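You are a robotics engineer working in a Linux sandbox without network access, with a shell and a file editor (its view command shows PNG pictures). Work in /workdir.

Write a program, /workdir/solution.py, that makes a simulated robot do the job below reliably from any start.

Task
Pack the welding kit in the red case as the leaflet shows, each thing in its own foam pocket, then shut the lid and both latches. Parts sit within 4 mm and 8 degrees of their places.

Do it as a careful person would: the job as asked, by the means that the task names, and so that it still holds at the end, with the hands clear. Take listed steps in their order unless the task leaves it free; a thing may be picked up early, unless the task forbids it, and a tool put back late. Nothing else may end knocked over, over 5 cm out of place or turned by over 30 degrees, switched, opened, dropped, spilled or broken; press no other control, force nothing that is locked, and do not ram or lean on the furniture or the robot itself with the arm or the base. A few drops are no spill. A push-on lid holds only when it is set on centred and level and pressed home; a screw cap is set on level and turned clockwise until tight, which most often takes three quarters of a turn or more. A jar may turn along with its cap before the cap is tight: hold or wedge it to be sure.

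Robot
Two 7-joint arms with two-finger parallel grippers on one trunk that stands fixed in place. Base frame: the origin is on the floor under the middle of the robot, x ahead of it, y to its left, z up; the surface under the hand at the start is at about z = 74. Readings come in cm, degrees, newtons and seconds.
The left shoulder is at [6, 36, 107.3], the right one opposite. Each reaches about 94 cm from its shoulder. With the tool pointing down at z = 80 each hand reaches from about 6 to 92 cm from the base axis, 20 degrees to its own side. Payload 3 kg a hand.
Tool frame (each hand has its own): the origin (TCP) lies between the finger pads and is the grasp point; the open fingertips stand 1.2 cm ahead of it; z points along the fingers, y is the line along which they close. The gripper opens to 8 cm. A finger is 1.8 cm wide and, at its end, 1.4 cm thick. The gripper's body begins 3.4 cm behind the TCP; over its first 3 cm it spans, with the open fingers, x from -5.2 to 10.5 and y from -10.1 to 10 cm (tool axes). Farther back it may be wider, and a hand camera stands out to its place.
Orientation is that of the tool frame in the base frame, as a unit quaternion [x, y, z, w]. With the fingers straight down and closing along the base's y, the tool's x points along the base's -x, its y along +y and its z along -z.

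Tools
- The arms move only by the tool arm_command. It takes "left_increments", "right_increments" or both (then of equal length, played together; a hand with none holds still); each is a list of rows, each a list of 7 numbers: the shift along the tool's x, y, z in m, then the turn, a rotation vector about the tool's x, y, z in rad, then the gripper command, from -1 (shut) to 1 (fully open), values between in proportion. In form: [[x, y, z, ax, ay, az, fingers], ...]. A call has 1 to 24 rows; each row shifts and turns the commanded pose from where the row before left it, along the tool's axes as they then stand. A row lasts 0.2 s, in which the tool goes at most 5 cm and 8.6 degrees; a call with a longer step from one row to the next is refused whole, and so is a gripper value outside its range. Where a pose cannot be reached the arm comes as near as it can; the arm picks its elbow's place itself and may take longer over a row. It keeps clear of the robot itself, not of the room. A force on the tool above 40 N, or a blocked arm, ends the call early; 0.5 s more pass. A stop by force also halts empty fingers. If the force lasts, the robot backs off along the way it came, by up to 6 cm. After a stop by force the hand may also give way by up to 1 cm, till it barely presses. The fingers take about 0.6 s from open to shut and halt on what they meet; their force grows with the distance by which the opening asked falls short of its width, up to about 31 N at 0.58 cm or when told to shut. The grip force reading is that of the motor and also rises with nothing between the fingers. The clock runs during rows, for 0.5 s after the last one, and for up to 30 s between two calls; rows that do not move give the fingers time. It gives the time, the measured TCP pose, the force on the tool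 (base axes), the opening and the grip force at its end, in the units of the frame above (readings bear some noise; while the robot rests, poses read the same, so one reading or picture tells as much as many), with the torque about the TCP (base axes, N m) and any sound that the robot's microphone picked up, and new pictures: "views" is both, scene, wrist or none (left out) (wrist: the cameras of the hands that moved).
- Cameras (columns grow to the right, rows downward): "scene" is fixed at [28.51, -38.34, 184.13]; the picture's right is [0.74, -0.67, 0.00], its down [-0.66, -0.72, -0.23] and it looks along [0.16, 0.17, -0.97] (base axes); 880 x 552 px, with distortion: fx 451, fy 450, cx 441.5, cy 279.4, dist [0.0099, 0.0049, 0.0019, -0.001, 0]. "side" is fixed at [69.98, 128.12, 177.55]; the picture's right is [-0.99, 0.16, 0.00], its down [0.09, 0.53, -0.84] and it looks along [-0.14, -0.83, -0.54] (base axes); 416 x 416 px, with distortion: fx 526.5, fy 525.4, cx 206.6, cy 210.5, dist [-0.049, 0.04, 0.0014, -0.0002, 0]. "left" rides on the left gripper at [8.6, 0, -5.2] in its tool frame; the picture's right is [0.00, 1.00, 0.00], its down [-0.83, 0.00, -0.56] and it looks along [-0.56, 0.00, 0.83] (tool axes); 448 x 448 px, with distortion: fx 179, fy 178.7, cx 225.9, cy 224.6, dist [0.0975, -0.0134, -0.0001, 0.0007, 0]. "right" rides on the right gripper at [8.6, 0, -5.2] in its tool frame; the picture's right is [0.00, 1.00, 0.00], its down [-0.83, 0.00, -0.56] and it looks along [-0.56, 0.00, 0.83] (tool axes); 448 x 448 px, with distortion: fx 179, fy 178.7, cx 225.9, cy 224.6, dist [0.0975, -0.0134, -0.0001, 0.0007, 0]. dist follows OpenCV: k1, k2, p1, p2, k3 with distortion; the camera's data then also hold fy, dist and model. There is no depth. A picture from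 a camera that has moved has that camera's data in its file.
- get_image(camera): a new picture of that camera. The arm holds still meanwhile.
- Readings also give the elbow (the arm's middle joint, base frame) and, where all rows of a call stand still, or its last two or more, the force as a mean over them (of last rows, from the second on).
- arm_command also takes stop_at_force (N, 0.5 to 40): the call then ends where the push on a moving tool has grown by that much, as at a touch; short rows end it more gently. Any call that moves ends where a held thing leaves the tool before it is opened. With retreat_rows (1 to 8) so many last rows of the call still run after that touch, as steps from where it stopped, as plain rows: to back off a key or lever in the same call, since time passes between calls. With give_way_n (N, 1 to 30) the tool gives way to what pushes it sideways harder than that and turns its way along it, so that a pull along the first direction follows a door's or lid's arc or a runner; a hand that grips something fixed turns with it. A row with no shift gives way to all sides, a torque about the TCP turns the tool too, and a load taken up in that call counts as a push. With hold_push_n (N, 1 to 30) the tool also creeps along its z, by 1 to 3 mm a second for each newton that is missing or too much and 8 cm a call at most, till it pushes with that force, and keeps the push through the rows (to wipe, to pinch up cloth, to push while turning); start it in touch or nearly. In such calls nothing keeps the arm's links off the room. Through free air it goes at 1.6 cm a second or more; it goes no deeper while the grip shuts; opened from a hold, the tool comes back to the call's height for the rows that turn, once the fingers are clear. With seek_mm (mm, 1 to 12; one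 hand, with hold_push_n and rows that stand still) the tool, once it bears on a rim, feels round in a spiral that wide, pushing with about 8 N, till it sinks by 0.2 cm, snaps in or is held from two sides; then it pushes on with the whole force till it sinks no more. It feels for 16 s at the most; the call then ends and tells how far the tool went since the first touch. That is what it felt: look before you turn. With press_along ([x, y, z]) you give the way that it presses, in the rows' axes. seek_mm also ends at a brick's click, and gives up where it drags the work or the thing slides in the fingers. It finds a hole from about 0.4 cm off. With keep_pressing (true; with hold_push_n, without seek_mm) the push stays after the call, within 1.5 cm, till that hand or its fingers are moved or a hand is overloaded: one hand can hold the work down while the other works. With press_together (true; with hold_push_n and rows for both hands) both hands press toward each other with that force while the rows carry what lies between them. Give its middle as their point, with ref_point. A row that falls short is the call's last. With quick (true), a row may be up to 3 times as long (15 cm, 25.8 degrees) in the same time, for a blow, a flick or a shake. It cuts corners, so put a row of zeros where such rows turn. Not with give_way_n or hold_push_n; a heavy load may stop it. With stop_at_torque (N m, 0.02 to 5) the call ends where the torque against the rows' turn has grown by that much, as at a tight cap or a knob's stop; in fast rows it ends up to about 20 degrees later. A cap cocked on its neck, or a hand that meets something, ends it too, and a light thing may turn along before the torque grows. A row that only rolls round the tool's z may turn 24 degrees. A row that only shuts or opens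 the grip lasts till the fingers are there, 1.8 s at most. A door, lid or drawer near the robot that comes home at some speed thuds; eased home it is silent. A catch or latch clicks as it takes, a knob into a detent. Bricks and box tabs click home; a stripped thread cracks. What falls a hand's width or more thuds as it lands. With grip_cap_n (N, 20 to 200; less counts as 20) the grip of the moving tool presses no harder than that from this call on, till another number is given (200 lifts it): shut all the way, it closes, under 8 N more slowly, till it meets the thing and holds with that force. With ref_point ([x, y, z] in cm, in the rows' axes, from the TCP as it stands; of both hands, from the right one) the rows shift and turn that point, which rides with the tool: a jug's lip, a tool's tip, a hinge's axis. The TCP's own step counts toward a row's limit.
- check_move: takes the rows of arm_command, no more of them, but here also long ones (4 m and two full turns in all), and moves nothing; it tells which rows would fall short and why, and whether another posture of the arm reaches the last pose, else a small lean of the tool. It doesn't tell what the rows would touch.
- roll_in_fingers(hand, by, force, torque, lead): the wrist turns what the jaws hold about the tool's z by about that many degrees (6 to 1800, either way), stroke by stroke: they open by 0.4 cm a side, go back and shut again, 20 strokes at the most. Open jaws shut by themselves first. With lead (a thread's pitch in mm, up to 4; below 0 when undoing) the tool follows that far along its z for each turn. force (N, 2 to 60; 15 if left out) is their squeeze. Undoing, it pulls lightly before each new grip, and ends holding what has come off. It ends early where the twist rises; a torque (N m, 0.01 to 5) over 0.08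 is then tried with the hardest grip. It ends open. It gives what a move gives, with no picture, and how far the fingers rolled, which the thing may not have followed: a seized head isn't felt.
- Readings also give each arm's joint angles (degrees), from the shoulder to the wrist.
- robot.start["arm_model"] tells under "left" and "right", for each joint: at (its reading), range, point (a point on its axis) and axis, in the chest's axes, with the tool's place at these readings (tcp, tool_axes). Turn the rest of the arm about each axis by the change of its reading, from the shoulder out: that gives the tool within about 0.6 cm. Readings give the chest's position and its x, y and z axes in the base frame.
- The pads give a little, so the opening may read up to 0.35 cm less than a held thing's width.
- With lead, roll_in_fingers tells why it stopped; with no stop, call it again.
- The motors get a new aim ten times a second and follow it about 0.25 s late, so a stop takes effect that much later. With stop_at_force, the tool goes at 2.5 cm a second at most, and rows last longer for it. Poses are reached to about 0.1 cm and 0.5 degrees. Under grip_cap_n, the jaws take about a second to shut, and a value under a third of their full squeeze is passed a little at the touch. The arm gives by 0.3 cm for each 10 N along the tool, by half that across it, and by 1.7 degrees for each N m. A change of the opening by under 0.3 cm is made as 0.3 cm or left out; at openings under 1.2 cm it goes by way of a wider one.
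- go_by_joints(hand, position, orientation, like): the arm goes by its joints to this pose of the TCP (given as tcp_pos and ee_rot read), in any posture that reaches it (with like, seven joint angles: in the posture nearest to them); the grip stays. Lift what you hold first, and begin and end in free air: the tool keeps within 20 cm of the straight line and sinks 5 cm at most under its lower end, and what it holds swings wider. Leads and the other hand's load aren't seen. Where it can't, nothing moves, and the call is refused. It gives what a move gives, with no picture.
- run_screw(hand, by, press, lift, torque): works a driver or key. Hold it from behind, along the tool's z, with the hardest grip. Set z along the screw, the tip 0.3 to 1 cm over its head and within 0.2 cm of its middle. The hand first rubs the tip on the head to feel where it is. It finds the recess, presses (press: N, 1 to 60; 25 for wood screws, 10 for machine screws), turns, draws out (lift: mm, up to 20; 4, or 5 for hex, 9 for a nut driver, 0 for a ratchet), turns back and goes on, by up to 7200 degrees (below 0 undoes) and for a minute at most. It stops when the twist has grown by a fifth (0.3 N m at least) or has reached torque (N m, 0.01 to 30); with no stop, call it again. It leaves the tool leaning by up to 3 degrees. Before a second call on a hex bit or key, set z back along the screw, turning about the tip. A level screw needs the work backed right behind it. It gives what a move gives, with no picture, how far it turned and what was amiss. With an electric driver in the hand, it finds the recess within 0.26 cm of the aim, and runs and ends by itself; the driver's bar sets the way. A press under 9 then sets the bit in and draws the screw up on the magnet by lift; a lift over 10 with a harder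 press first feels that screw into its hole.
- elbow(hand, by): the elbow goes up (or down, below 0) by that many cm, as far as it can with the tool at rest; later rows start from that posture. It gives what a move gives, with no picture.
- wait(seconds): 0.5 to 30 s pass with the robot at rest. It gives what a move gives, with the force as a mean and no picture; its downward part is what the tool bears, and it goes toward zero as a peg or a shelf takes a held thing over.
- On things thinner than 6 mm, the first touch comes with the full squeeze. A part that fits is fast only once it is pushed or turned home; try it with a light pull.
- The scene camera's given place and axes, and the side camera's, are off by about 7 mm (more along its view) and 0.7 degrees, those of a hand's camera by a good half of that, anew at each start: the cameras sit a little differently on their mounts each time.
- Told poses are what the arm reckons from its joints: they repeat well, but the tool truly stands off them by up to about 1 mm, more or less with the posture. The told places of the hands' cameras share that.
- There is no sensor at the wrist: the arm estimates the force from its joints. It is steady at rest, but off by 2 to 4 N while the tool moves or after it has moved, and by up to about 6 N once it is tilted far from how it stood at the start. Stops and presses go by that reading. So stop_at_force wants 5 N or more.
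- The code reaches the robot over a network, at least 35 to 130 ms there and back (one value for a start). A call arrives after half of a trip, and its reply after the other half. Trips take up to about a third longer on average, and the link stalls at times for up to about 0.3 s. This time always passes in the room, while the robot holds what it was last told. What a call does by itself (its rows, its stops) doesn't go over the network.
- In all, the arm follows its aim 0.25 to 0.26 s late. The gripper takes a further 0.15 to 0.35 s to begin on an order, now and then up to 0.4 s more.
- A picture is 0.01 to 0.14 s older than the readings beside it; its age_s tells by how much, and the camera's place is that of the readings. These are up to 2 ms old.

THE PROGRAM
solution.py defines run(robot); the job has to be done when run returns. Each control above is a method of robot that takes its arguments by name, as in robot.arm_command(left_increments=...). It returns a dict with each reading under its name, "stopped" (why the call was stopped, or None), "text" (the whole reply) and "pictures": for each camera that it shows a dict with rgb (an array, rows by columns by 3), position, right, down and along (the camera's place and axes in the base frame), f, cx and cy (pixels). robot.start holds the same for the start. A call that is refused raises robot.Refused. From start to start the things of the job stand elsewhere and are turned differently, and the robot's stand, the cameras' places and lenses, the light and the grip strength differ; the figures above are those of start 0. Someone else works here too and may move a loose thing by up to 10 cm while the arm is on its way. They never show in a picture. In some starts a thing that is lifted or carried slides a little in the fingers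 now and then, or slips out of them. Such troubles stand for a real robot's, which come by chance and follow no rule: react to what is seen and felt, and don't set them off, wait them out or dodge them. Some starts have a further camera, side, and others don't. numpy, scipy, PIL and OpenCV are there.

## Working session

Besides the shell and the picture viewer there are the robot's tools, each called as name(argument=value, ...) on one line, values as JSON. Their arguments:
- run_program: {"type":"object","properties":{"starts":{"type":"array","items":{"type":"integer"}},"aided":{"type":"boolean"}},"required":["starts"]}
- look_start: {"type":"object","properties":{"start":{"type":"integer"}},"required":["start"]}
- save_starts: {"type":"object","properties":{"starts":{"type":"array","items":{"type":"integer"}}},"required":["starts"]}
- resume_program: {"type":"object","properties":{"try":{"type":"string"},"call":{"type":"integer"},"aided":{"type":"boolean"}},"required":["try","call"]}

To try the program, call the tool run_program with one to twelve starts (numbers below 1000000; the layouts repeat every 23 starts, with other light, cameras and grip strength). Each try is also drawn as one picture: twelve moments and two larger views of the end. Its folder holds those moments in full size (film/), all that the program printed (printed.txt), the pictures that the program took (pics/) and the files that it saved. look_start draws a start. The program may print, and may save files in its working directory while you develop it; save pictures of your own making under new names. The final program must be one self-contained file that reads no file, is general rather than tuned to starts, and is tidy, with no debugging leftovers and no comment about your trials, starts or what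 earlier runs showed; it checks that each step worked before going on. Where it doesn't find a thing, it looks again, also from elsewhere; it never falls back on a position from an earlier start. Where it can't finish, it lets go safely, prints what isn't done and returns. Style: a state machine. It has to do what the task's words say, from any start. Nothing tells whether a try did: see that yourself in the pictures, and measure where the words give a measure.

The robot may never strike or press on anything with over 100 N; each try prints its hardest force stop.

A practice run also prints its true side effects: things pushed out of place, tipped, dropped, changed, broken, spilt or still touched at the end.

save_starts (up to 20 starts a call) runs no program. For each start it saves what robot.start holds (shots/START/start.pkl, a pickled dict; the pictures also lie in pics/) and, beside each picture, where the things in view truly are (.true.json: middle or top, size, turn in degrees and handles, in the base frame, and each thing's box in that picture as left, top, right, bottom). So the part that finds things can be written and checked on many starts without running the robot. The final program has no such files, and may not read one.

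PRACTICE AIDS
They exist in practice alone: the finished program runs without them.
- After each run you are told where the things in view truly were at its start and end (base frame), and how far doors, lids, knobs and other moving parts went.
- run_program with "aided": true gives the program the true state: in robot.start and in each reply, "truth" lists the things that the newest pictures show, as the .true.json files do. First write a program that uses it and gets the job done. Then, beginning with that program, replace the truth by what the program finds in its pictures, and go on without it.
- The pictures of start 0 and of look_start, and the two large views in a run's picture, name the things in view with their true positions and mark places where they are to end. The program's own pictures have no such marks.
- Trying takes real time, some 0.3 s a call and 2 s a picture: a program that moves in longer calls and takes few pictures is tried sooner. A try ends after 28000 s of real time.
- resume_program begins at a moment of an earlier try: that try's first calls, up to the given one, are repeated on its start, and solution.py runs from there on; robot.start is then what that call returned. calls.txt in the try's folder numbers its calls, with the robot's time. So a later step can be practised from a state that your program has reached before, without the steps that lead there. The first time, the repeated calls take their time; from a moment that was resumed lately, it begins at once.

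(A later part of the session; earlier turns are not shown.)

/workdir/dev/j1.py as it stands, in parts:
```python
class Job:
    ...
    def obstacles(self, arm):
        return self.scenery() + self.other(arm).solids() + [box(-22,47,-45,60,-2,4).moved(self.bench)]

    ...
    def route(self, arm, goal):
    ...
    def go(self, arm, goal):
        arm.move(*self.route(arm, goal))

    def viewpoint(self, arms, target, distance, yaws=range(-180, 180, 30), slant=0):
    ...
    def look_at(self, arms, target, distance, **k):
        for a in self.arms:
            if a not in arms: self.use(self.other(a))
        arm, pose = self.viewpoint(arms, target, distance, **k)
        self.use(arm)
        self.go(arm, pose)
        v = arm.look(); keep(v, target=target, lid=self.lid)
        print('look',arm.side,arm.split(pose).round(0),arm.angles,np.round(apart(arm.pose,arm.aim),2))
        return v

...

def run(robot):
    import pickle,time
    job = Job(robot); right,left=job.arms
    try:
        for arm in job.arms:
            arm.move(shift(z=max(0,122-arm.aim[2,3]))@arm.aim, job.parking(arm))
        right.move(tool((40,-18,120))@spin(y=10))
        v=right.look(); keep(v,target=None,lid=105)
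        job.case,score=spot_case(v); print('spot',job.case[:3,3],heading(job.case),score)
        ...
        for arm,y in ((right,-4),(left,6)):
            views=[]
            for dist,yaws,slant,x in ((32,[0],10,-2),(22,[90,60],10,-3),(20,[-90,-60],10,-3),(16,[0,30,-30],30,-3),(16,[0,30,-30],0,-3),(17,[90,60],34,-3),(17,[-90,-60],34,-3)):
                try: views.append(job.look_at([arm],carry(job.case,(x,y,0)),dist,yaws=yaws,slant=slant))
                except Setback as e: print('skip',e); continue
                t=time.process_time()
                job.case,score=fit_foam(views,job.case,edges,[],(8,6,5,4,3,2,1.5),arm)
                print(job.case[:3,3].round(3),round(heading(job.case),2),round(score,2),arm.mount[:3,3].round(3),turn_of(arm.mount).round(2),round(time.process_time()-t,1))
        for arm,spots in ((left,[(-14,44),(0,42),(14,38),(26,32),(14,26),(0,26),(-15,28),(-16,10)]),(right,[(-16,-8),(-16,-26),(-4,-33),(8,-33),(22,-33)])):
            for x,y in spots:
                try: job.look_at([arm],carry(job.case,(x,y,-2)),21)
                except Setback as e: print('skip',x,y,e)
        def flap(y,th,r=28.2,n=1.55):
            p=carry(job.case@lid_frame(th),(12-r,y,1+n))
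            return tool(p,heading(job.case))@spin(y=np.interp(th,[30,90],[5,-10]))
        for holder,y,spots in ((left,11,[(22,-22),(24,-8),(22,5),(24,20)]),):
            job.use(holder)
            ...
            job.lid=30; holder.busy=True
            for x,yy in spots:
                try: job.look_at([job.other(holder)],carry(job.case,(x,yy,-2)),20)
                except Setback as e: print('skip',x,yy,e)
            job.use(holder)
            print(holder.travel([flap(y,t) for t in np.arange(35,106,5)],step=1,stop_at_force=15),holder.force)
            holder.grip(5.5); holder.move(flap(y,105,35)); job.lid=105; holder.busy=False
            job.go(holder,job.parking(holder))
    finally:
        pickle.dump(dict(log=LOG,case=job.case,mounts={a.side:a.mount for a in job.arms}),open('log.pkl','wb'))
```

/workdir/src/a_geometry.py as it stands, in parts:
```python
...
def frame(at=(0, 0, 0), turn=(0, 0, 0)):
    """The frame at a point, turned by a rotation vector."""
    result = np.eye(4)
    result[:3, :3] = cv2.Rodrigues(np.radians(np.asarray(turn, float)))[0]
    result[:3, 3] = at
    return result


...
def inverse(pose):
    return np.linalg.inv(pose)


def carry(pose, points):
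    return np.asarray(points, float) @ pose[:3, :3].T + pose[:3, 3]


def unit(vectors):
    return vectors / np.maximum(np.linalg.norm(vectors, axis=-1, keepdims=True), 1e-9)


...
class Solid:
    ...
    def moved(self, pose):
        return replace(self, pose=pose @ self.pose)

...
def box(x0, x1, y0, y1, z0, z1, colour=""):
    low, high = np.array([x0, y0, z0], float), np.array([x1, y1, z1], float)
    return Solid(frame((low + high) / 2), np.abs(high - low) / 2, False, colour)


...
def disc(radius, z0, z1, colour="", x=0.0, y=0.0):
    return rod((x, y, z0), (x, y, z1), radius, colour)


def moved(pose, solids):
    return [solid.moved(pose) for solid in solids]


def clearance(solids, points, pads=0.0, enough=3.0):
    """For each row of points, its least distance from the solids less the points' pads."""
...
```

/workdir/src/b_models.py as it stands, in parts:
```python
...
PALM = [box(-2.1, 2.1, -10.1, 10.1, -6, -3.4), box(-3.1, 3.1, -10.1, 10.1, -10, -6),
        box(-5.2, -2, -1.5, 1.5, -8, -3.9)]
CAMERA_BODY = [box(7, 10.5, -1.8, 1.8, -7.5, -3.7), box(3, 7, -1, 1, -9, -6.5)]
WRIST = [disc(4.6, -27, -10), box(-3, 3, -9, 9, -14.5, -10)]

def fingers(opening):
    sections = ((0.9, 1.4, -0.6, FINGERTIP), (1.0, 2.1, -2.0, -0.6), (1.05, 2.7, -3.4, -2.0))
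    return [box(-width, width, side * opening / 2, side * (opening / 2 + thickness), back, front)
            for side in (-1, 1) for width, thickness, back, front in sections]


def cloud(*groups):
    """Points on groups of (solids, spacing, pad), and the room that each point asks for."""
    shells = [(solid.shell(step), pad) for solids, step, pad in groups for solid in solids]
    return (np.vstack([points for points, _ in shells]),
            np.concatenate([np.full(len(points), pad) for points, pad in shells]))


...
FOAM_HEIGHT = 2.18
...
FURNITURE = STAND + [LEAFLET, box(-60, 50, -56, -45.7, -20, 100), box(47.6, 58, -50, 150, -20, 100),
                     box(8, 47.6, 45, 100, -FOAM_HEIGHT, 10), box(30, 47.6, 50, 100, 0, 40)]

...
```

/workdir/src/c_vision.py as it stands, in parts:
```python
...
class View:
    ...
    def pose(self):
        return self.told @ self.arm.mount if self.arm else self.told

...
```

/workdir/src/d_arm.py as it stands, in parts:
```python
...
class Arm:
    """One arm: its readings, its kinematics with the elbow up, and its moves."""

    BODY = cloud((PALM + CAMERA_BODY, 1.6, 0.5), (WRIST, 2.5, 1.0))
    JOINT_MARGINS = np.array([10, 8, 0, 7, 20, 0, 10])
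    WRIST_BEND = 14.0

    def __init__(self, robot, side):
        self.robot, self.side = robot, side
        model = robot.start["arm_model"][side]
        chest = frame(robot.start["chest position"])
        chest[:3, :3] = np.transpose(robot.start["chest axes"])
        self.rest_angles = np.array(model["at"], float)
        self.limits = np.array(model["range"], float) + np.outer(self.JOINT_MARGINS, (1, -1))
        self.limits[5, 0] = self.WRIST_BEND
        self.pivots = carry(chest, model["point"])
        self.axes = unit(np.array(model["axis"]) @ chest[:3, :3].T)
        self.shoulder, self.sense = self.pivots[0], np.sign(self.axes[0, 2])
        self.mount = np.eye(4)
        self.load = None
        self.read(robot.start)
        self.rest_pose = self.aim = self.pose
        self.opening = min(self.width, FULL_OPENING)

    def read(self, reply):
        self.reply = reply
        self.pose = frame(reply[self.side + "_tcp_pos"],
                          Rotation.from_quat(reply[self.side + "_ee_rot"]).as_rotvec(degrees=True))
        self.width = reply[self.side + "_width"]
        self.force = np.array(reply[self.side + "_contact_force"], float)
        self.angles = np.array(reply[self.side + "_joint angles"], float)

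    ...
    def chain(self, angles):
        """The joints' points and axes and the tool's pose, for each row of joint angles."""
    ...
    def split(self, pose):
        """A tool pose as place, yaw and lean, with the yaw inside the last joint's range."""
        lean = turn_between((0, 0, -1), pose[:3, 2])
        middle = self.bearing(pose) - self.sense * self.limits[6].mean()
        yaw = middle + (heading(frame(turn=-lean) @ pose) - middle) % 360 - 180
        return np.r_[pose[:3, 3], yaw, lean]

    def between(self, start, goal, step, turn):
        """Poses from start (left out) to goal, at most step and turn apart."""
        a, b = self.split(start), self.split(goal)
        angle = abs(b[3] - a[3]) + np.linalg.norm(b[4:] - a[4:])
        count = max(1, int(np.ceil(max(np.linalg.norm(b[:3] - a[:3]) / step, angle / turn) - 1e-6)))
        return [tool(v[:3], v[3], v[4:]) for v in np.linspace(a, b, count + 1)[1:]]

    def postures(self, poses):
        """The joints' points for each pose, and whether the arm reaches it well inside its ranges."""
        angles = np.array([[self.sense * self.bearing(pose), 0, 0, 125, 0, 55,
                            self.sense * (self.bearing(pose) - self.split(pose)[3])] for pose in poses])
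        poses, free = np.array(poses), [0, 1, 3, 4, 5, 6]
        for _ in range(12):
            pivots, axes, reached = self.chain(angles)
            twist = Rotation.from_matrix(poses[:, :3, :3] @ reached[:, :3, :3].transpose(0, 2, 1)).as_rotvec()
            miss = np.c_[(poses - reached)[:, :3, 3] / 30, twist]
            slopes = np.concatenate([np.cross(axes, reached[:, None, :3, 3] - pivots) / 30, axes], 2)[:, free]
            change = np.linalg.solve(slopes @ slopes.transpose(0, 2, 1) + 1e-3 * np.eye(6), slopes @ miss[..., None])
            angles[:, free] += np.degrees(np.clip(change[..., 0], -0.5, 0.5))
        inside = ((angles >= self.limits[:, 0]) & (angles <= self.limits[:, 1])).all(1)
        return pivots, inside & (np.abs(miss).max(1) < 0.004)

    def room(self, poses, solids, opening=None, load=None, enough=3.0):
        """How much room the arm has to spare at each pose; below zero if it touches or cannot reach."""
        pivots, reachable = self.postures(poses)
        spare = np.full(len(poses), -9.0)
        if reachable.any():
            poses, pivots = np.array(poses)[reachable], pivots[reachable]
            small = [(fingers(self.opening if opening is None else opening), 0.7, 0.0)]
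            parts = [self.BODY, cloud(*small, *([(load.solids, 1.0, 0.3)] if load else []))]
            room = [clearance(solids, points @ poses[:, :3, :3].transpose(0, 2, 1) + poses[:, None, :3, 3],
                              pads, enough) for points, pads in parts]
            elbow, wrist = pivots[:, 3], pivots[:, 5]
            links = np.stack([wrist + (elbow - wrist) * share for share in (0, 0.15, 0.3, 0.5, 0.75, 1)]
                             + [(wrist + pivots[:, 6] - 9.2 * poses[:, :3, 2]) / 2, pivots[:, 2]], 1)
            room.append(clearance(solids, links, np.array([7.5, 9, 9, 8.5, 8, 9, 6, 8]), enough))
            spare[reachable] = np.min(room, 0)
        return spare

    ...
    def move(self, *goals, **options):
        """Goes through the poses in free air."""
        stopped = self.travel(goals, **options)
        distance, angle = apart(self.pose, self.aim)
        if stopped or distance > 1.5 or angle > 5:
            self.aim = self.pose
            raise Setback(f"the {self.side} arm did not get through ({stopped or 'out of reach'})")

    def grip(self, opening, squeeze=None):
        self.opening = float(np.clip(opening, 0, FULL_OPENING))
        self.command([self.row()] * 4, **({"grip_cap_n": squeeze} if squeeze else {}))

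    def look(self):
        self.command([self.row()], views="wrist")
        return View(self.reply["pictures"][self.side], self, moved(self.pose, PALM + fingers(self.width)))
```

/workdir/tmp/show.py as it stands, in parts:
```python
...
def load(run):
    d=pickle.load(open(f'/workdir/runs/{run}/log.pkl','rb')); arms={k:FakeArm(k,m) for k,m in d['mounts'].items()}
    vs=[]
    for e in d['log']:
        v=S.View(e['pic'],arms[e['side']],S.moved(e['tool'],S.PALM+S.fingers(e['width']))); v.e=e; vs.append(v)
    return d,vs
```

View /workdir/tmp/m.png

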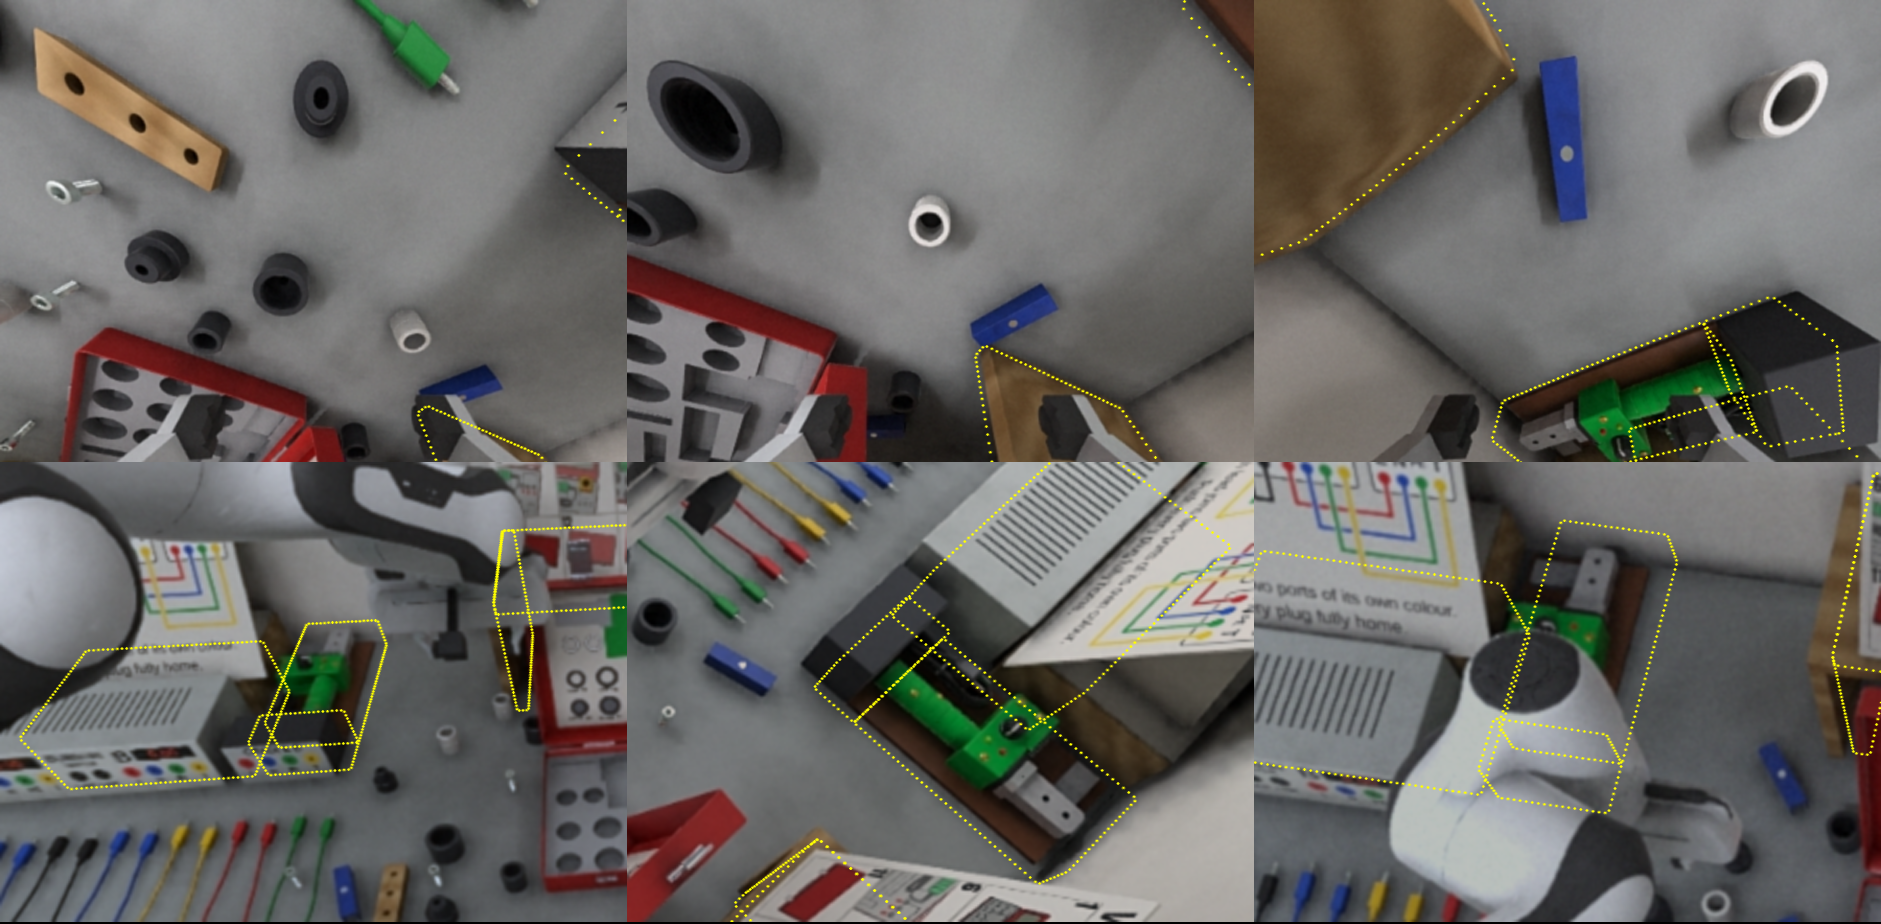

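run_program(starts=[12], aided=true)

```text
start 12: the program ran to its end; ended at 49 s after 34 calls; force stops 0; side effects: none; picture: runs/011_start12/film.png
truly, at the start (base frame, cm): finished welder with tied flex middle [47.9, -45.1, 76.9], turned 177.0 degrees; small cup die middle [46.1, 17.6, 75.5], turned -43.0 degrees; small nose die middle [46.6, 26.8, 75.7], turned -76.0 degrees; medium cup die middle [65.9, 2.7, 75.6], turned -102.0 degrees; medium nose die middle [29.5, 14.8, 75.8], turned -57.0 degrees; large cup die middle [28.2, -3.0, 75.7], turned -119.0 degrees; large nose die middle [29.5, 22.9, 75.9], turned -77.0 degrees; die bolt middle [39.8, 15.6, 75.6], turned -143.0 degrees; die bolt middle [51.1, 26.7, 75.6], turned -108.0 degrees; die bolt middle [29.2, 33.2, 75.6], turned 171.0 degrees; white trial coupler middle [68.3, 37.3, 75.7], turned -166.0 degrees; white trial coupler middle [54.0, 34.5, 75.7], turned 6.0 degrees; blue stand foot middle [54.6, 19.6, 75.1], turned 117.0 degrees; blue stand foot middle [63.2, 27.4, 75.1], turned -97.0 degrees; yellow tape measure middle [28.9, -25.0, 75.3], turned -111.0 degrees; pipe marker middle [55.5, -32.8, 74.7], turned -103.0 degrees
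truly, at the end (base frame, cm): finished welder with tied flex middle [47.9, -45.1, 76.9], turned 177.0 degrees; small cup die middle [46.1, 17.6, 75.5], turned -43.0 degrees; small nose die middle [46.6, 26.8, 75.7], turned -76.0 degrees; medium cup die middle [65.9, 2.7, 75.6], turned -102.0 degrees; medium nose die middle [29.5, 14.8, 75.8], turned -57.0 degrees; large cup die middle [28.2, -3.0, 75.7], turned -119.0 degrees; large nose die middle [29.5, 22.9, 75.9], turned -77.0 degrees; die bolt middle [39.8, 15.6, 75.6], turned -143.0 degrees; die bolt middle [51.1, 26.7, 75.6], turned -108.0 degrees; die bolt middle [29.2, 33.2, 75.6], turned 171.0 degrees; white trial coupler middle [68.3, 37.3, 75.7], turned -166.0 degrees; white trial coupler middle [54.0, 34.5, 75.7], turned 6.0 degrees; blue stand foot middle [54.6, 19.6, 75.1], turned 117.0 degrees; blue stand foot middle [63.2, 27.4, 75.1], turned -97.0 degrees; yellow tape measure middle [28.9, -25.0, 75.3], turned -111.0 degrees; pipe marker middle [55.5, -32.8, 74.7], turned -103.0 degrees
row 1 (row 1: the arm is stretched; short by 16.3 cm and 0.0 degrees; no clear posture reaches the last pose from here)', 'right hand would fall short': 'row 1 (row 1: the arm is stretched; short by 16.3 cm and 0.0 degrees; no clear posture reaches the last pose from here)', 'truth': [{'name': 'finished welder with tied flex', 'centre': [47.9, -45.1, 76.9], 'size': [29.2, 10.4, 5.8], 'yaw': 177.0, 'tilt': 0, 'foot_top_z': [74.0, 79.9]}, {'name': 'small cup die', 'centre': [46.1, 17.6, 75.5], 'size': [3.2, 3.2, 3.1], 'yaw': -43.0, 'tilt': 0, 'foot_top_z': [74.0, 77.1]}, {'name': 'small nose die', 'centre': [46.6, 26.8, 75.7], 'size': [3.2, 3.2, 3.5], 'yaw': -76.0, 'tilt': 0, 'foot_top_z': [74.0, 77.5]}, {'name': 'medium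 cup die', 'centre': [65.9, 2.7, 75.6], 'size': [3.8, 3.8, 3.2], 'yaw': -102.0, 'tilt': 0, 'foot_top_z': [74.0, 77.2]}, {'name': 'medium nose die', 'centre': [29.5, 14.8, 75.8], 'size': [3.8, 3.8, 3.6], 'yaw': -57.0, 'tilt': 0, 'foot_top_z': [74.0, 77.6]}, {'name': 'large cup die', 'centre': [28.2, -3.0, 75.7], 'size': [4.6, 4.6, 3.4], 'yaw': -119.0, 'tilt': 0, 'foot_top_z': [74.0, 77.4]}, {'name': 'large nose die', 'centre': [29.5, 22.9, 75.9], 'size': [4.6, 4.6, 3.8], 'yaw': -77.0, 'tilt': 0, 'foot_top_z': [74.0, 77.8]}, {'name': 'die bolt', 'centre': [39.8, 15.6, 75.6], 'size': [1.3, 1.3, 3.3], 'yaw': -143.0, 'tilt': 0, 'foot_top_z': [74.0, 77.3]}, {'name': 'die bolt', 'centre': [51.1, 26.7, 75.6], 'size': [1.3, 1.3, 3.3], 'yaw': -108.0, 'tilt': 0, 'foot_top_z': [74.0, 77.3]}, {'name': 'die bolt', 'centre': [29.2, 33.2, 75.6], 'size': [1.3, 1.3, 3.3], 'yaw': 171.0, 'tilt': 0, 'foot_top_z': [74.0, 77.3]}, {'name': 'white trial coupler', 'centre': [68.3, 37.3, 75.7], 'size': [2.9, 2.9, 3.4], 'yaw': -166.0, 'tilt': 0, 'foot_top_z': [74.0, 77.4]}, {'name': 'white trial coupler', 'centre': [54.0, 34.5, 75.7], 'size': [2.9, 2.9, 3.4], 'yaw': 6.0, 'tilt': 0, 'foot_top_z': [74.0, 77.4]}, {'name': 'blue stand foot', 'centre': [54.6, 19.6, 75.1], 'size': [8.0, 2.0, 2.2], 'yaw': 117.0, 'tilt': 0, 'foot_top_z': [74.0, 76.2]}, {'name': 'blue stand foot', 'centre': [63.2, 27.4, 75.1], 'size': [8.0, 2.0, 2.2], 'yaw': -97.0, 'tilt': 0, 'foot_top_z': [74.0, 76.2]}, {'name': 'yellow tape measure', 'centre': [28.9, -25.0, 75.3], 'size': [5.0, 5.0, 2.6], 'yaw': -111.0, 'tilt': 0, 'foot_top_z': [74.0, 76.6]}, {'name': 'pipe marker', 'centre': [55.5, -32.8, 74.7], 'size': [1.5, 10.0, 1.5], 'yaw': -103.0, 'tilt': 0, 'foot_top_z': [74.0, 75.5]}], 'pictures': {}}
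```

```bash
cd /workdir; cut -c1-260 runs/011_start12/printed.txt | head -60
```

```text
a 5.3 [  8.6 -18.5   5.  131.2   1.7  67.1  12.8] elbow off [-0.22  0.96  0.01] err [0.04 0.02 0.04] [ 0.   -0.23  0.11]
60 7.6 [ 16.2 -18.2  -1.9 130.9  -0.6  67.3 -45.7] elbow off [ 0.04 -0.3  -0.02] err [-0.02  0.02  0.06] [-0.06  0.1  -0.26]
120 9.8 [  23.7  -18.5   -8.7  130.9   -3.2   67.5 -103.4] elbow off [ 0.36 -1.57 -0.01] err [-0.03  0.01  0.  ] [-0.14  0.21 -0.16]
180 11.9 [  31.6  -19.2  -15.9  131.    -5.5   67.4 -161.5] elbow off [ 0.77 -2.85 -0.09] err [-0.04 -0.03 -0.01] [ 0.11  0.11 -0.11]
elbow 12.8 [  31.5  -19.1  -15.9  131.    -5.5   67.4 -161.2] elbow off [ 0.78 -2.85 -0.09] err [-0.04 -0.02 -0.01] [0.11 0.11 0.11]
time: 12.8
left_tcp_pos: [37.99, 36.01, 126.99]
left_ee_rot: [0.0, 1.0, 0.0, 0.0]
left_contact_force: [0.7, -0.1, -1.0]
left_ft_torque: [0.17, -0.05, -0.21]
left_width: 8.0
left_gripper_force: 0.0
left_joint angles: [5.0, -41.1, -3.1, 126.6, -2.1, 94.4, 2.4]
left_elbow: [-8.49, 37.69, 136.49]
right_
b 20.0 [ 24.3   3.6   8.3 106.8  -0.8  69.4  92.9] elbow off [ 0.16 -0.15 -0.03] err [ 0.01 -0.    0.02] [-0.21 -0.14  0.  ]
elbow 20.9 [ 24.3   3.6   8.3 106.9  -0.8  69.3  92.7] elbow off [ 0.1  -0.14 -0.04] err [ 0.   -0.02  0.01] [-0.27 -0.24 -0.25]
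c 25.3 [ 28.3 -19.6 -12.6 150.4  -5.5  49.  -70. ] elbow off [ 0.65 -2.3  -0.07] err [-0.09  0.04  0.  ] [-0.08 -0.08 -0.08]
gj 26.4 [ 17.7 -19.   -2.  150.3  -0.9  48.8 -73.4] elbow off [ 0.09 -0.32  0.06] err [ 0.01 -0.05 -0.02] [-0.    0.    0.16]
time: 26.4
left_tcp_pos: [38.0, 36.01, 126.99]
left_ee_rot: [0.0, 1.0, 0.0, 0.0]
left_contact_force: [-1.1, 0.7, -0.8]
left_ft_torque: [0.04, -0.2, -0.15]
left_width: 8.0
left_gripper_force: 0.0
left_
gj 31.2 [ 23.3  -2.9  10.4 141.9   1.   40.9  92.7] elbow off [-0.18  0.22  0.02] err [-0.03  0.01  0.04] [ 0.06  0.1  -0.16]
time: 31.2
left_tcp_pos: [38.0, 36.02, 126.99]
left_ee_rot: [0.0, 1.0, 0.0, 0.0]
left_contact_force: [-1.5, 0.3, -1.7]
left_ft_torque: [0.04, -0.24, -0.07]
left_width: 8.0
left_gripper_force: 0.0
left
still 32.2 [ 23.3  -2.9  10.3 141.9   1.   40.9  92.6] elbow off [-0.17  0.23  0.02] err [-0.04  0.    0.03] [ 0.06  0.1  -0.16]
down 32.9 [ 23.2  -0.4  10.4 142.6   0.3  37.7  93.1] elbow off [0.04 0.06 0.03] err [-0.02  0.02  0.  ] [ 0.06  0.1  -0.16]
down 33.8 [ 23.2   2.   10.4 143.3  -0.4  34.6  93.7] elbow off [ 0.13 -0.17 -0.02] err [ 0.   -0.08 -0.02] [ 0.06  0.1  -0.16]
down 34.8 [ 23.2   4.9  10.3 143.5  -1.4  31.6  94.5] elbow off [ 0.23 -0.44  0.01] err [ 0.02 -0.02 -0.02] [ 0.06  0.1  -0.16]
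x.02 35.5 [ 23.2   5.   10.3 143.6  -1.4  31.5  94.5] elbow off [ 0.33 -0.44  0.03] err [ 0.03 -0.05  0.02] [ 0.06  0.1  -0.16]
x.02 36.3 [ 23.2   4.9  10.3 143.6  -1.4  31.5  94.5] elbow off [ 0.33 -0.44  0.03] err [ 0.04 -0.06  0.01] [ 0.06  0.1  -0.16]
x.02 37.1 [ 23.2   5.1  10.3 143.4  -1.5  31.6  94.5] elbow off [ 0.26 -0.49  0.06] err [0.07 0.03 0.02] [ 0.06  0.1  -0.16]
x.02 37.9 [ 23.1   5.1  10.2 143.4  -1.4  31.6  94.3] elbow off [ 0.28 -0.45  0.05] err [-0.03 -0.01  0.  ] [ 0.06  0.1  -0.16]
x.02 38.7 [ 23.1   5.1  10.3 143.4  -1.5  31.6  94.4] elbow off [ 0.28 -0.45  0.05] err [-0.01 -0.02 -0.01] [ 0.06  0.1  -0.16]
x.02 39.5 [ 23.1   5.1  10.3 143.4  -1.5  31.6  94.4] elbow off [ 0.27 -0.46  0.05] err [-0.   -0.04  0.  ] [ 0.06  0.1  -0.16]
yaw 40.3 [ 23.2   5.1  10.2 143.4  -1.4  31.6  94.9] elbow off [ 0.29 -0.45  0.05] err [-0.   -0.04  0.  ] [-0.04  0.16  0.11]
yaw 41.1 [ 23.2   5.1  10.2 143.4  -1.4  31.6  94.8] elbow off [ 0.29 -0.45  0.05] err [-0.   -0.04  0.  ] [-0.04  0.16 -0.04]
yaw 41.9 [ 23.2   5.1  10.2 143.4  -1.4  31.6  94.9] elbow off [ 0.29 -0.45  0.05] err [-0.   -0.04  0.  ] [-0.04  0.16 -0.19]
yaw 42.7 [ 23.2   5.1  10.2 143.4  -1.4  31.6  94.8] elbow off [ 0.29 -0.45  0.05] err [-0.   -0.04  0.  ] [-0.04  0.16 -0.34]
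g 45.5 [ 18.8  -0.7  11.3 148.9   0.7  31.7   9.3] elbow off [0.02 0.08 0.02] err [-0.    0.   -0.03] [-0.23 -0.04 -0.15]
trim [ 0.    0.02 -0.01] [ 0.36 -0.05 -0.15]
trim [ 0.01  0.01 -0.02] [-0.23 -0.04  0.55]
trim [ 0.01 -0.01  0.13] [-0.23 -0.04 -0.04]
trim [ 0.    0.02 -0.06] [ 0.25 -0.07 -0.15]
{'stopped': None, 'text': 'right hand would fall short: row 1 (row 1: the arm is stretched; short by 16.3 cm and 0.0 degrees; no clear posture reaches the last pose from here)', 'right hand would fall short': 'row 1 (row 1: the arm is stretched; short by 16.3 
```

```bash
cd /workdir
python - <<'E'
p='src/d_arm.py'; s=open(p).read()
s=s.replace("JOINT_MARGINS = np.array([10, 8, 0, 7, 20, 0, 10])\n    WRIST_BEND = 14.0","JOINT_MARGINS = np.array([[10, -10], [8, -8], [0, 0], [32, -7], [20, -20], [47, 0], [12, -12]])")
s=s.replace("np.outer(self.JOINT_MARGINS, (1, -1))\n        self.limits[5, 0] = self.WRIST_BEND","self.JOINT_MARGINS")
s=s.replace('''"""The joints' points for each pose, and whether the arm reaches it well inside its ranges."""''','''"""The joint angles for each pose, and whether the arm reaches it well inside its ranges."""''')
s=s.replace("        return pivots, inside & (np.abs(miss).max(1) < 0.004)\n","        return angles, inside & (np.abs(miss).max(1) < 0.004)\n")
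a=s.index("    def room(self"); b=s.index("    # Moves")
s=s[:a]+'''    def links(self, angles):
        """Balls that cover the links: their middles for each row of joint angles, and their radii."""
        pivots, axes, _ = self.chain(angles)
        wrist, inward, back = pivots[:, 5], axes[:, 5] * self.sense, unit(pivots[:, 3] - pivots[:, 5])
        back = axes[:, 4] * np.sign((axes[:, 4] * back).sum(1, keepdims=True))
        balls = [(wrist + along * back + aside * inward, radius) for along, aside, radius in (
            (0, 1, 5.5), (0, 7.5, 5.8), (7, 7.5, 5.5), (14, 5, 6.5), (21, 1.5, 7), (29, 0, 7), (36, 0, 7.5))]
        balls += [(pivots[:, 3] + aside * axes[:, 3], 7.5) for aside in (-5, 5)]
        balls += [(pivots[:, 2], 7.5), ((pivots[:, 2] + pivots[:, 0]) / 2, 7)]
        return np.stack([middle for middle, _ in balls], 1), np.array([radius for _, radius in balls])

    def room(self, poses, solids, opening=None, load=None, enough=3.0):
        """How much room the arm has to spare at each pose; below zero if it touches or cannot reach."""
        angles, reachable = self.postures(poses)
        spare = np.full(len(poses), -9.0)
        if reachable.any():
            middles, radii = self.links(angles[reachable])
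            spare[reachable] = clearance(solids, middles, radii + self.ELBOW_PLAY, enough)
        tips = [(fingers(self.opening if opening is None else opening), 0.7, 0.0)]
        for points, pads in (self.BODY, cloud(*tips, *([(load.solids, 1.0, 0.3)] if load else []))):
            free = spare > 0
            if free.any():
                at = np.array(poses)[free]
                spare[free] = np.minimum(spare[free], clearance(
                    solids, points @ at[:, :3, :3].transpose(0, 2, 1) + at[:, None, :3, 3], pads, enough))
        return spare

    def solids(self, pose=None):
        """The arm as an obstacle, where it is or with its tool at a pose."""
        middles, radii = self.links(self.angles[None] if pose is None else self.postures([pose])[0])
        return (moved(self.pose if pose is None else pose, PALM + CAMERA_BODY + WRIST + fingers(self.width))
                + [disc(r, -0.8 * r, 0.8 * r).moved(frame(middle)) for middle, r in zip(middles[0], radii)]
                + [disc(12, -35, 8).moved(frame(self.shoulder))])

'''+s[b:]
s=s.replace("    JOINT_MARGINS","    ELBOW_PLAY = np.array([0.5, 0.5, 1, 1, 1.5, 2, 2, 2, 2, 2, 1])\n    JOINT_MARGINS",1)
s=s.replace('''    def grip(self''','''    def right_elbow(self, tolerance):
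        """Brings the elbow back up if it has drifted aside. The hand needs some room for that."""
        angles, reachable = self.postures([self.aim])
        planned, actual = (self.links(a)[0][0] for a in (angles, self.angles[None]))
        if reachable[0] and np.linalg.norm(planned - actual, axis=1).max() > tolerance:
            self.read(self.robot.go_by_joints(
                hand=self.side, position=self.aim[:3, 3].tolist(), like=angles[0].tolist(),
                orientation=Rotation.from_matrix(self.aim[:3, :3]).as_quat().tolist()))

    def grip(self''')
open(p,'w').write(s)
p='src/b_models.py'; s=open(p).read()
s=s.replace("box(8, 47.6, 45, 100, -FOAM_HEIGHT, 10), box(30, 47.6, 50, 100, 0, 40)]","box(14, 47.6, 49, 66, -FOAM_HEIGHT, 5.5), box(13, 47.6, 64, 110, -FOAM_HEIGHT, 9),\n                     box(24, 47.6, 60, 110, 9, 45)]")
s=s.replace("WRIST = [disc(4.6, -27, -10), box(-3, 3, -9, 9, -14.5, -10)]","WRIST = [disc(4.6, -27, -10), box(-3, 3, -9, 9, -14.5, -10)]")
open(p,'w').write(s)
p='dev/j1.py'; s=open(p).read()
s=s.replace('''        arm.move(*self.route(arm, goal))
''','''        stops = self.route(arm, goal)
        poses = [pose for p, q in zip([arm.aim] + stops, stops) for pose in arm.between(p, q, 4, 8)]
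        room = arm.room(poses, self.obstacles(arm), load=arm.load)
        for k in range(0, len(poses), 8):
            arm.move(*poses[k:k + 8])
            an=arm.postures([arm.aim])[0]; dr=np.linalg.norm(arm.links(an)[0]-arm.links(arm.angles[None])[0],axis=2).max()
            if dr>3: print('drift',round(dr,1),arm.side,arm.split(arm.aim).round(0),arm.angles)
            if room[k:k + 8][-1] > 2: arm.right_elbow(3)
''')
a=s.index("        for arm,spots in ((left,[(-14"); b=s.index("    finally:")
s=s[:a]+'''        T=robot.start['truth']; W=[t for t in T if 'weld' in t['name']][0]
        todo=[]; seen=set()
        for t in T:
            p=carry(inverse(job.case),t['centre'])
            if (p[0]>12 and abs(p[1])<30) or t['name'] in seen: continue
            seen.add(t['name'])
            if MODE(job)=='left' and (p[1]>-20): todo.append(np.array(t['centre']))
            if MODE(job)=='right' and p[1]<-20 and t is not W: todo.append(np.array(t['centre']))
        if MODE(job)=='right':
            todo+=[carry(frame(W['centre'],(0,0,W['yaw'])),(x,0,0)) for x in (-9,-3,7)]+[carry(job.case,(22,-32,-1))]
        for p in todo:
            arms=[right] if carry(inverse(job.case),p)[1]<0 else [left]
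            for slant,yaws,dist in ((0,range(-180,180,30),13),(34,(-30,0,30,150,180),14),(40,(60,90,120,-60,-90,-120),14)):
                try: job.look_at(arms,p,dist,yaws=yaws,slant=slant)
                except Setback as e: print('skip',p,e)
'''+s[b:]
s=s.replace("def run(robot):","MODE=lambda job:'left' if job.case[0,3]<50 else 'right'\ndef run(robot):\n    np.set_printoptions(suppress=True)")
s=s.replace("[box(-22,47,-45,60,-2,4).moved(self.bench)]","moved(self.bench,[box(-22,47,-45,60,-2,1.7),box(-20,20,-45,-25,-2,4)])")
s=s.replace("        print('look'","        if 0:print('look'")
open(p,'w').write(s)
E
cat src/a_geometry.py src/b_models.py src/c_vision.py src/d_arm.py dev/j1.py > solution.py
```

```text
(no output)
```

run_program(starts=[12,3], aided=true)

```text
start 12: the program ran to its end; ended at 157 s after 104 calls; force stops 0; side effects: none; picture: runs/012_start12/film.png
truly, at the start (base frame, cm): finished welder with tied flex middle [47.9, -45.1, 76.9], turned 177.0 degrees; small cup die middle [46.1, 17.6, 75.5], turned -43.0 degrees; small nose die middle [46.6, 26.8, 75.7], turned -76.0 degrees; medium cup die middle [65.9, 2.7, 75.6], turned -102.0 degrees; medium nose die middle [29.5, 14.8, 75.8], turned -57.0 degrees; large cup die middle [28.2, -3.0, 75.7], turned -119.0 degrees; large nose die middle [29.5, 22.9, 75.9], turned -77.0 degrees; die bolt middle [39.8, 15.6, 75.6], turned -143.0 degrees; die bolt middle [51.1, 26.7, 75.6], turned -108.0 degrees; die bolt middle [29.2, 33.2, 75.6], turned 171.0 degrees; white trial coupler middle [68.3, 37.3, 75.7], turned -166.0 degrees; white trial coupler middle [54.0, 34.5, 75.7], turned 6.0 degrees; blue stand foot middle [54.6, 19.6, 75.1], turned 117.0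 degrees; blue stand foot middle [63.2, 27.4, 75.1], turned -97.0 degrees; yellow tape measure middle [28.9, -25.0, 75.3], turned -111.0 degrees; pipe marker middle [55.5, -32.8, 74.7], turned -103.0 degrees
truly, at the end (base frame, cm): finished welder with tied flex middle [47.9, -45.1, 76.9], turned 177.0 degrees; small cup die middle [46.1, 17.6, 75.5], turned -43.0 degrees; small nose die middle [46.6, 26.8, 75.7], turned -76.0 degrees; medium cup die middle [65.9, 2.7, 75.6], turned -102.0 degrees; medium nose die middle [29.5, 14.8, 75.8], turned -57.0 degrees; large cup die middle [28.2, -3.0, 75.7], turned -119.0 degrees; large nose die middle [29.5, 22.9, 75.9], turned -77.0 degrees; die bolt middle [39.8, 15.6, 75.6], turned -143.0 degrees; die bolt middle [51.1, 26.7, 75.6], turned -108.0 degrees; die bolt middle [29.2, 33.2, 75.6], turned 171.0 degrees; white trial coupler middle [68.3, 37.3, 75.7], turned -166.0 degrees; white trial coupler middle [54.0, 34.5, 75.7], turned 6.0 degrees; blue stand foot middle [54.6, 19.6, 75.1], turned 117.0 degrees; blue stand foot middle [63.2, 27.4, 75.1], turned -97.0 degrees; yellow tape measure middle [28.9, -25.0, 75.3], turned -111.0 degrees; pipe marker middle [55.5, -32.8, 74.7], turned -103.0 degrees
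spot [46.5  -8.9  76.18] 0.0 0.5789646
fit [46.42127237 -8.9803762  76.18314298] -0.15003452582972485 0.8965201465201466
[46.602 -8.953 76.18 ] -0.18 0.99 [-0.001 -0.082  0.107] [-0.23 -0.05 -0.04] 0.1
[46.692 -9.059 76.18 ] -0.18 0.99 [-0.165 -0.022  0.162] [-0.25  0.02  0.02] 0.2
[46.695 -9.074 76.18 ] -0.13 0.99 [-0.182 -0.067  0.139] [-0.34  0.05 -0.02] 0.3
[46.681 -9.066 76.181] 0.02 0.98 [-0.18  -0.038  0.165] [-0.26  0.13 -0.15] 0.4
[46.688 -9.076 76.181] -0.12 0.98 [-0.149 -0.026  0.17 ] [-0.23  0.   -0.06] 0.4
[46.679 -9.072 76.182] -0.19 0.98 [-0.16  -0.047  0.16 ] [-0.26 -0.01  0.02] 0.5
[46.681 -9.069 76.182] -0.2 0.98 [-0.159 -0.043  0.162] [-0.25 -0.01  0.03] 0.7
drift 3.2 right [ 43. -12. 116. -60.  -0.  -0.  -0.] [ 17.9 -22.1  12.6 128.2   5.   73.3  88.3]
skip the right arm did not get through (stopped in row 5 (right hand): the arm was blocked; the commanded pose is now the measured one)
skip the right arm did not get through (stopped in row 3 (right hand): the arm was blocked (forearm on something outside); the commanded pose is now the measured one)
skip the right arm did not get through (stopped in row 2 (right hand): the arm was blocked (forearm on something outside); the commanded pose is now the measured one)
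skip the right arm did not get through (stopped in row 1 (right hand): the arm was blocked (forearm on something outside); the commanded pose is now the measured one)
drift 3.1 left [ 45.  15. 106.   0.   0.  -0.   0.] [ 11.5 -17.7  16.  139.1   5.7  58.1  23.7]
[46.884 -8.547 76.178] -0.26 0.97 [-0.021  0.515 -0.771] [-0.34  0.07  0.05] 0.1
[46.55  -9.125 76.178] -0.43 0.99 [-0.596  0.249 -0.94 ] [-0.35 -0.02  0.23] 0.2
drift 3.7 left [ 43.  -2.  85. -60.  -0.  -0.  -0.] [ 27.9  19.4  17.1 130.6 -11.   31.3  -6.5]
[46.539 -9.128 76.178] -0.01 0.98 [-0.612  0.212 -0.956] [-0.34  0.17 -0.16] 0.3
drift 3.9 left [ 67.  38.  86. -30.  -0.  -0.  -0.] [ 11.9  28.5 -14.2 114.2  10.8  38.5 -39.2]
drift 5.7 left [ 45.  30. 110.  23.   0.  -0.   0.] [ 27.3 -30.5 -16.5 143.7  -9.   66.   39.6]
drift 4.2 left [ 38.  36. 127.   0.   0.  -0.   0.] [ 10.8 -41.2  -6.7 126.1  -4.5  94.8   5.4]
drift 3.3 right [ 36. -29.  96.  -0.   0.  10.   0.] [ 23.2 -28.5 -11.1 161.9  -3.8  56.4  16.7]

start 3: the program ran to its end; ended at 124 s after 77 calls; force stops 0; side effects: none; picture: runs/012_start3/film.png
truly, at the start (base frame, cm): finished welder with tied flex middle [52.7, -43.5, 76.9], turned 179.0 degrees; small cup die middle [46.9, 14.0, 75.5], turned 14.0 degrees; small nose die middle [66.7, 33.5, 75.7], turned 105.0 degrees; medium cup die middle [74.8, 11.7, 75.6], turned 4.0 degrees; medium nose die middle [42.6, 22.8, 75.8], turned 168.0 degrees; large cup die middle [53.3, 23.4, 75.7], turned -93.0 degrees; large nose die middle [38.7, -4.2, 75.9], turned 127.0 degrees; die bolt middle [48.0, 24.0, 75.6], turned -86.0 degrees; die bolt middle [64.1, 15.0, 75.6], turned 23.0 degrees; die bolt middle [49.8, 42.1, 75.6], turned 146.0 degrees; white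 trial coupler middle [80.8, 17.1, 75.7], turned -172.0 degrees; white trial coupler middle [73.9, 24.9, 75.7], turned -43.0 degrees; blue stand foot middle [84.6, -3.8, 75.1], turned -74.0 degrees; blue stand foot middle [46.8, 35.2, 75.1], turned -163.0 degrees; yellow tape measure middle [84.0, -22.6, 75.3], turned -50.0 degrees; pipe marker middle [51.2, -34.5, 74.7], turned -96.0 degrees
truly, at the end (base frame, cm): finished welder with tied flex middle [52.7, -43.5, 76.9], turned 179.0 degrees; small cup die middle [46.9, 14.0, 75.5], turned 14.0 degrees; small nose die middle [66.7, 33.5, 75.7], turned 105.0 degrees; medium cup die middle [74.8, 11.7, 75.6], turned 4.0 degrees; medium nose die middle [42.6, 22.8, 75.8], turned 168.0 degrees; large cup die middle [53.3, 23.4, 75.7], turned -93.0 degrees; large nose die middle [38.7, -4.2, 75.9], turned 127.0 degrees; die bolt middle [48.0, 24.0, 75.6], turned -86.0 degrees; die bolt middle [64.1, 15.0, 75.6], turned 23.0 degrees; die bolt middle [49.8, 42.1, 75.6], turned 146.0 degrees; white trial coupler middle [80.8, 17.1, 75.7], turned -172.0 degrees; white trial coupler middle [73.9, 24.9, 75.7], turned -43.0 degrees; blue stand foot middle [84.6, -3.8, 75.1], turned -74.0 degrees; blue stand foot middle [46.8, 35.2, 75.1], turned -163.0 degrees; yellow tape measure middle [84.0, -22.6, 75.3], turned -50.0 degrees; pipe marker middle [51.2, -34.5, 74.7], turned -96.0 degrees
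271562 0.6172161172161172
[56.372 -8.805 76.178] -0.17 0.99 [-0.013  0.459 -0.725] [-0.23  0.1   0.06] 0.1
drift 3.6 right [57. -7. 93. 60.  0. -0.  0.] [ 10.   18.1  20.6 118.2  -8.9  45.3 -24.3]
[56.499 -8.958 76.178] -0.2 0.99 [-0.176  0.647 -0.601] [-0.06  0.1   0.1 ] 0.2
[56.528 -8.992 76.178] -0.53 1.0 [-0.196  0.609 -0.626] [-0.14 -0.06  0.39] 0.3
[56.498 -8.971 76.178] -0.1 0.99 [-0.207  0.589 -0.614] [-0.15  0.18  0.04] 0.4
[56.495 -8.966 76.178] -0.04 0.99 [-0.22   0.586 -0.612] [-0.16  0.24  0.  ] 0.4
[56.488 -8.969 76.178] -0.01 0.99 [-0.243  0.591 -0.594] [-0.12  0.29  0.01] 0.6
[56.475 -8.961 76.178] 0.09 0.98 [-0.254  0.588 -0.598] [-0.12  0.37 -0.06] 0.6
skip the right arm did not get through (stopped in row 8 (right hand): the arm was blocked; the commanded pose is now the measured one)
skip the right arm did not get through (stopped in row 3 (right hand): the arm was blocked (forearm on something outside); the commanded pose is now the measured one)
skip the right arm did not get through (stopped in row 3 (right hand): the arm was blocked; the commanded pose is now the measured one)
skip the right arm did not get through (stopped in row 3 (right hand): the arm was blocked; the commanded pose is now the measured one)
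skip the right arm did not get through (stopped in row 2 (right hand): the arm was blocked (forearm on something outside); the commanded pose is now the measured one)
skip the right arm did not get through (stopped in row 3 (right hand): the arm was blocked; the commanded pose is now the measured one)
drift 8.0 right [ 38. -36. 127.   0.   0.  -0.   0.] [ 20.6 -42.2 -12.6 125.8  -8.7  95.8  10.2]
[56.336 -9.266 76.18 ] -0.25 0.99 [ 0.011 -0.081  0.106] [-0.44  0.17  0.1 ] 0.1
drift 3.2 left [ 38.  36. 127.   0.   0.  -0.   0.] [  8.3 -41.   -5.2 125.9  -3.2  94.8   3.8]
drift 7.3 right [ 63. -42.  84. -21.  -7.  -4.  -0.] [ 20.8  26.5 -25.1 125.9   8.3  25.6  12.6]
drift 4.4 right [ 61. -43.  83. -60. -13.  -8.  -0.] [ 10.6  23.4 -16.6 131.  -18.7  18.9  73.3]
drift 3.7 right [ 62. -40.  85.  30.   0.  -0.   0.] [-18.8  23.8  14.6 124.  -10.9  33.5 -26.5]
drift 3.4 right [ 56. -44.  83. -60.  -0.  -0.  -0.] [  7.2  18.8 -15.3 135.7  11.3  26.4  42.6]
skip [ 78.19320468 -41.36359057  75.17662756] the right arm did not get through (stopped in row 7 (right hand): the arm was blocked; the commanded pose is now the measured one)
drift 3.2 right [ 72. -41.  83. 107.   3.  -5.   0.] [ -13.8   36.9    9.4  104.3   -3.5   34.5 -110.6]
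```

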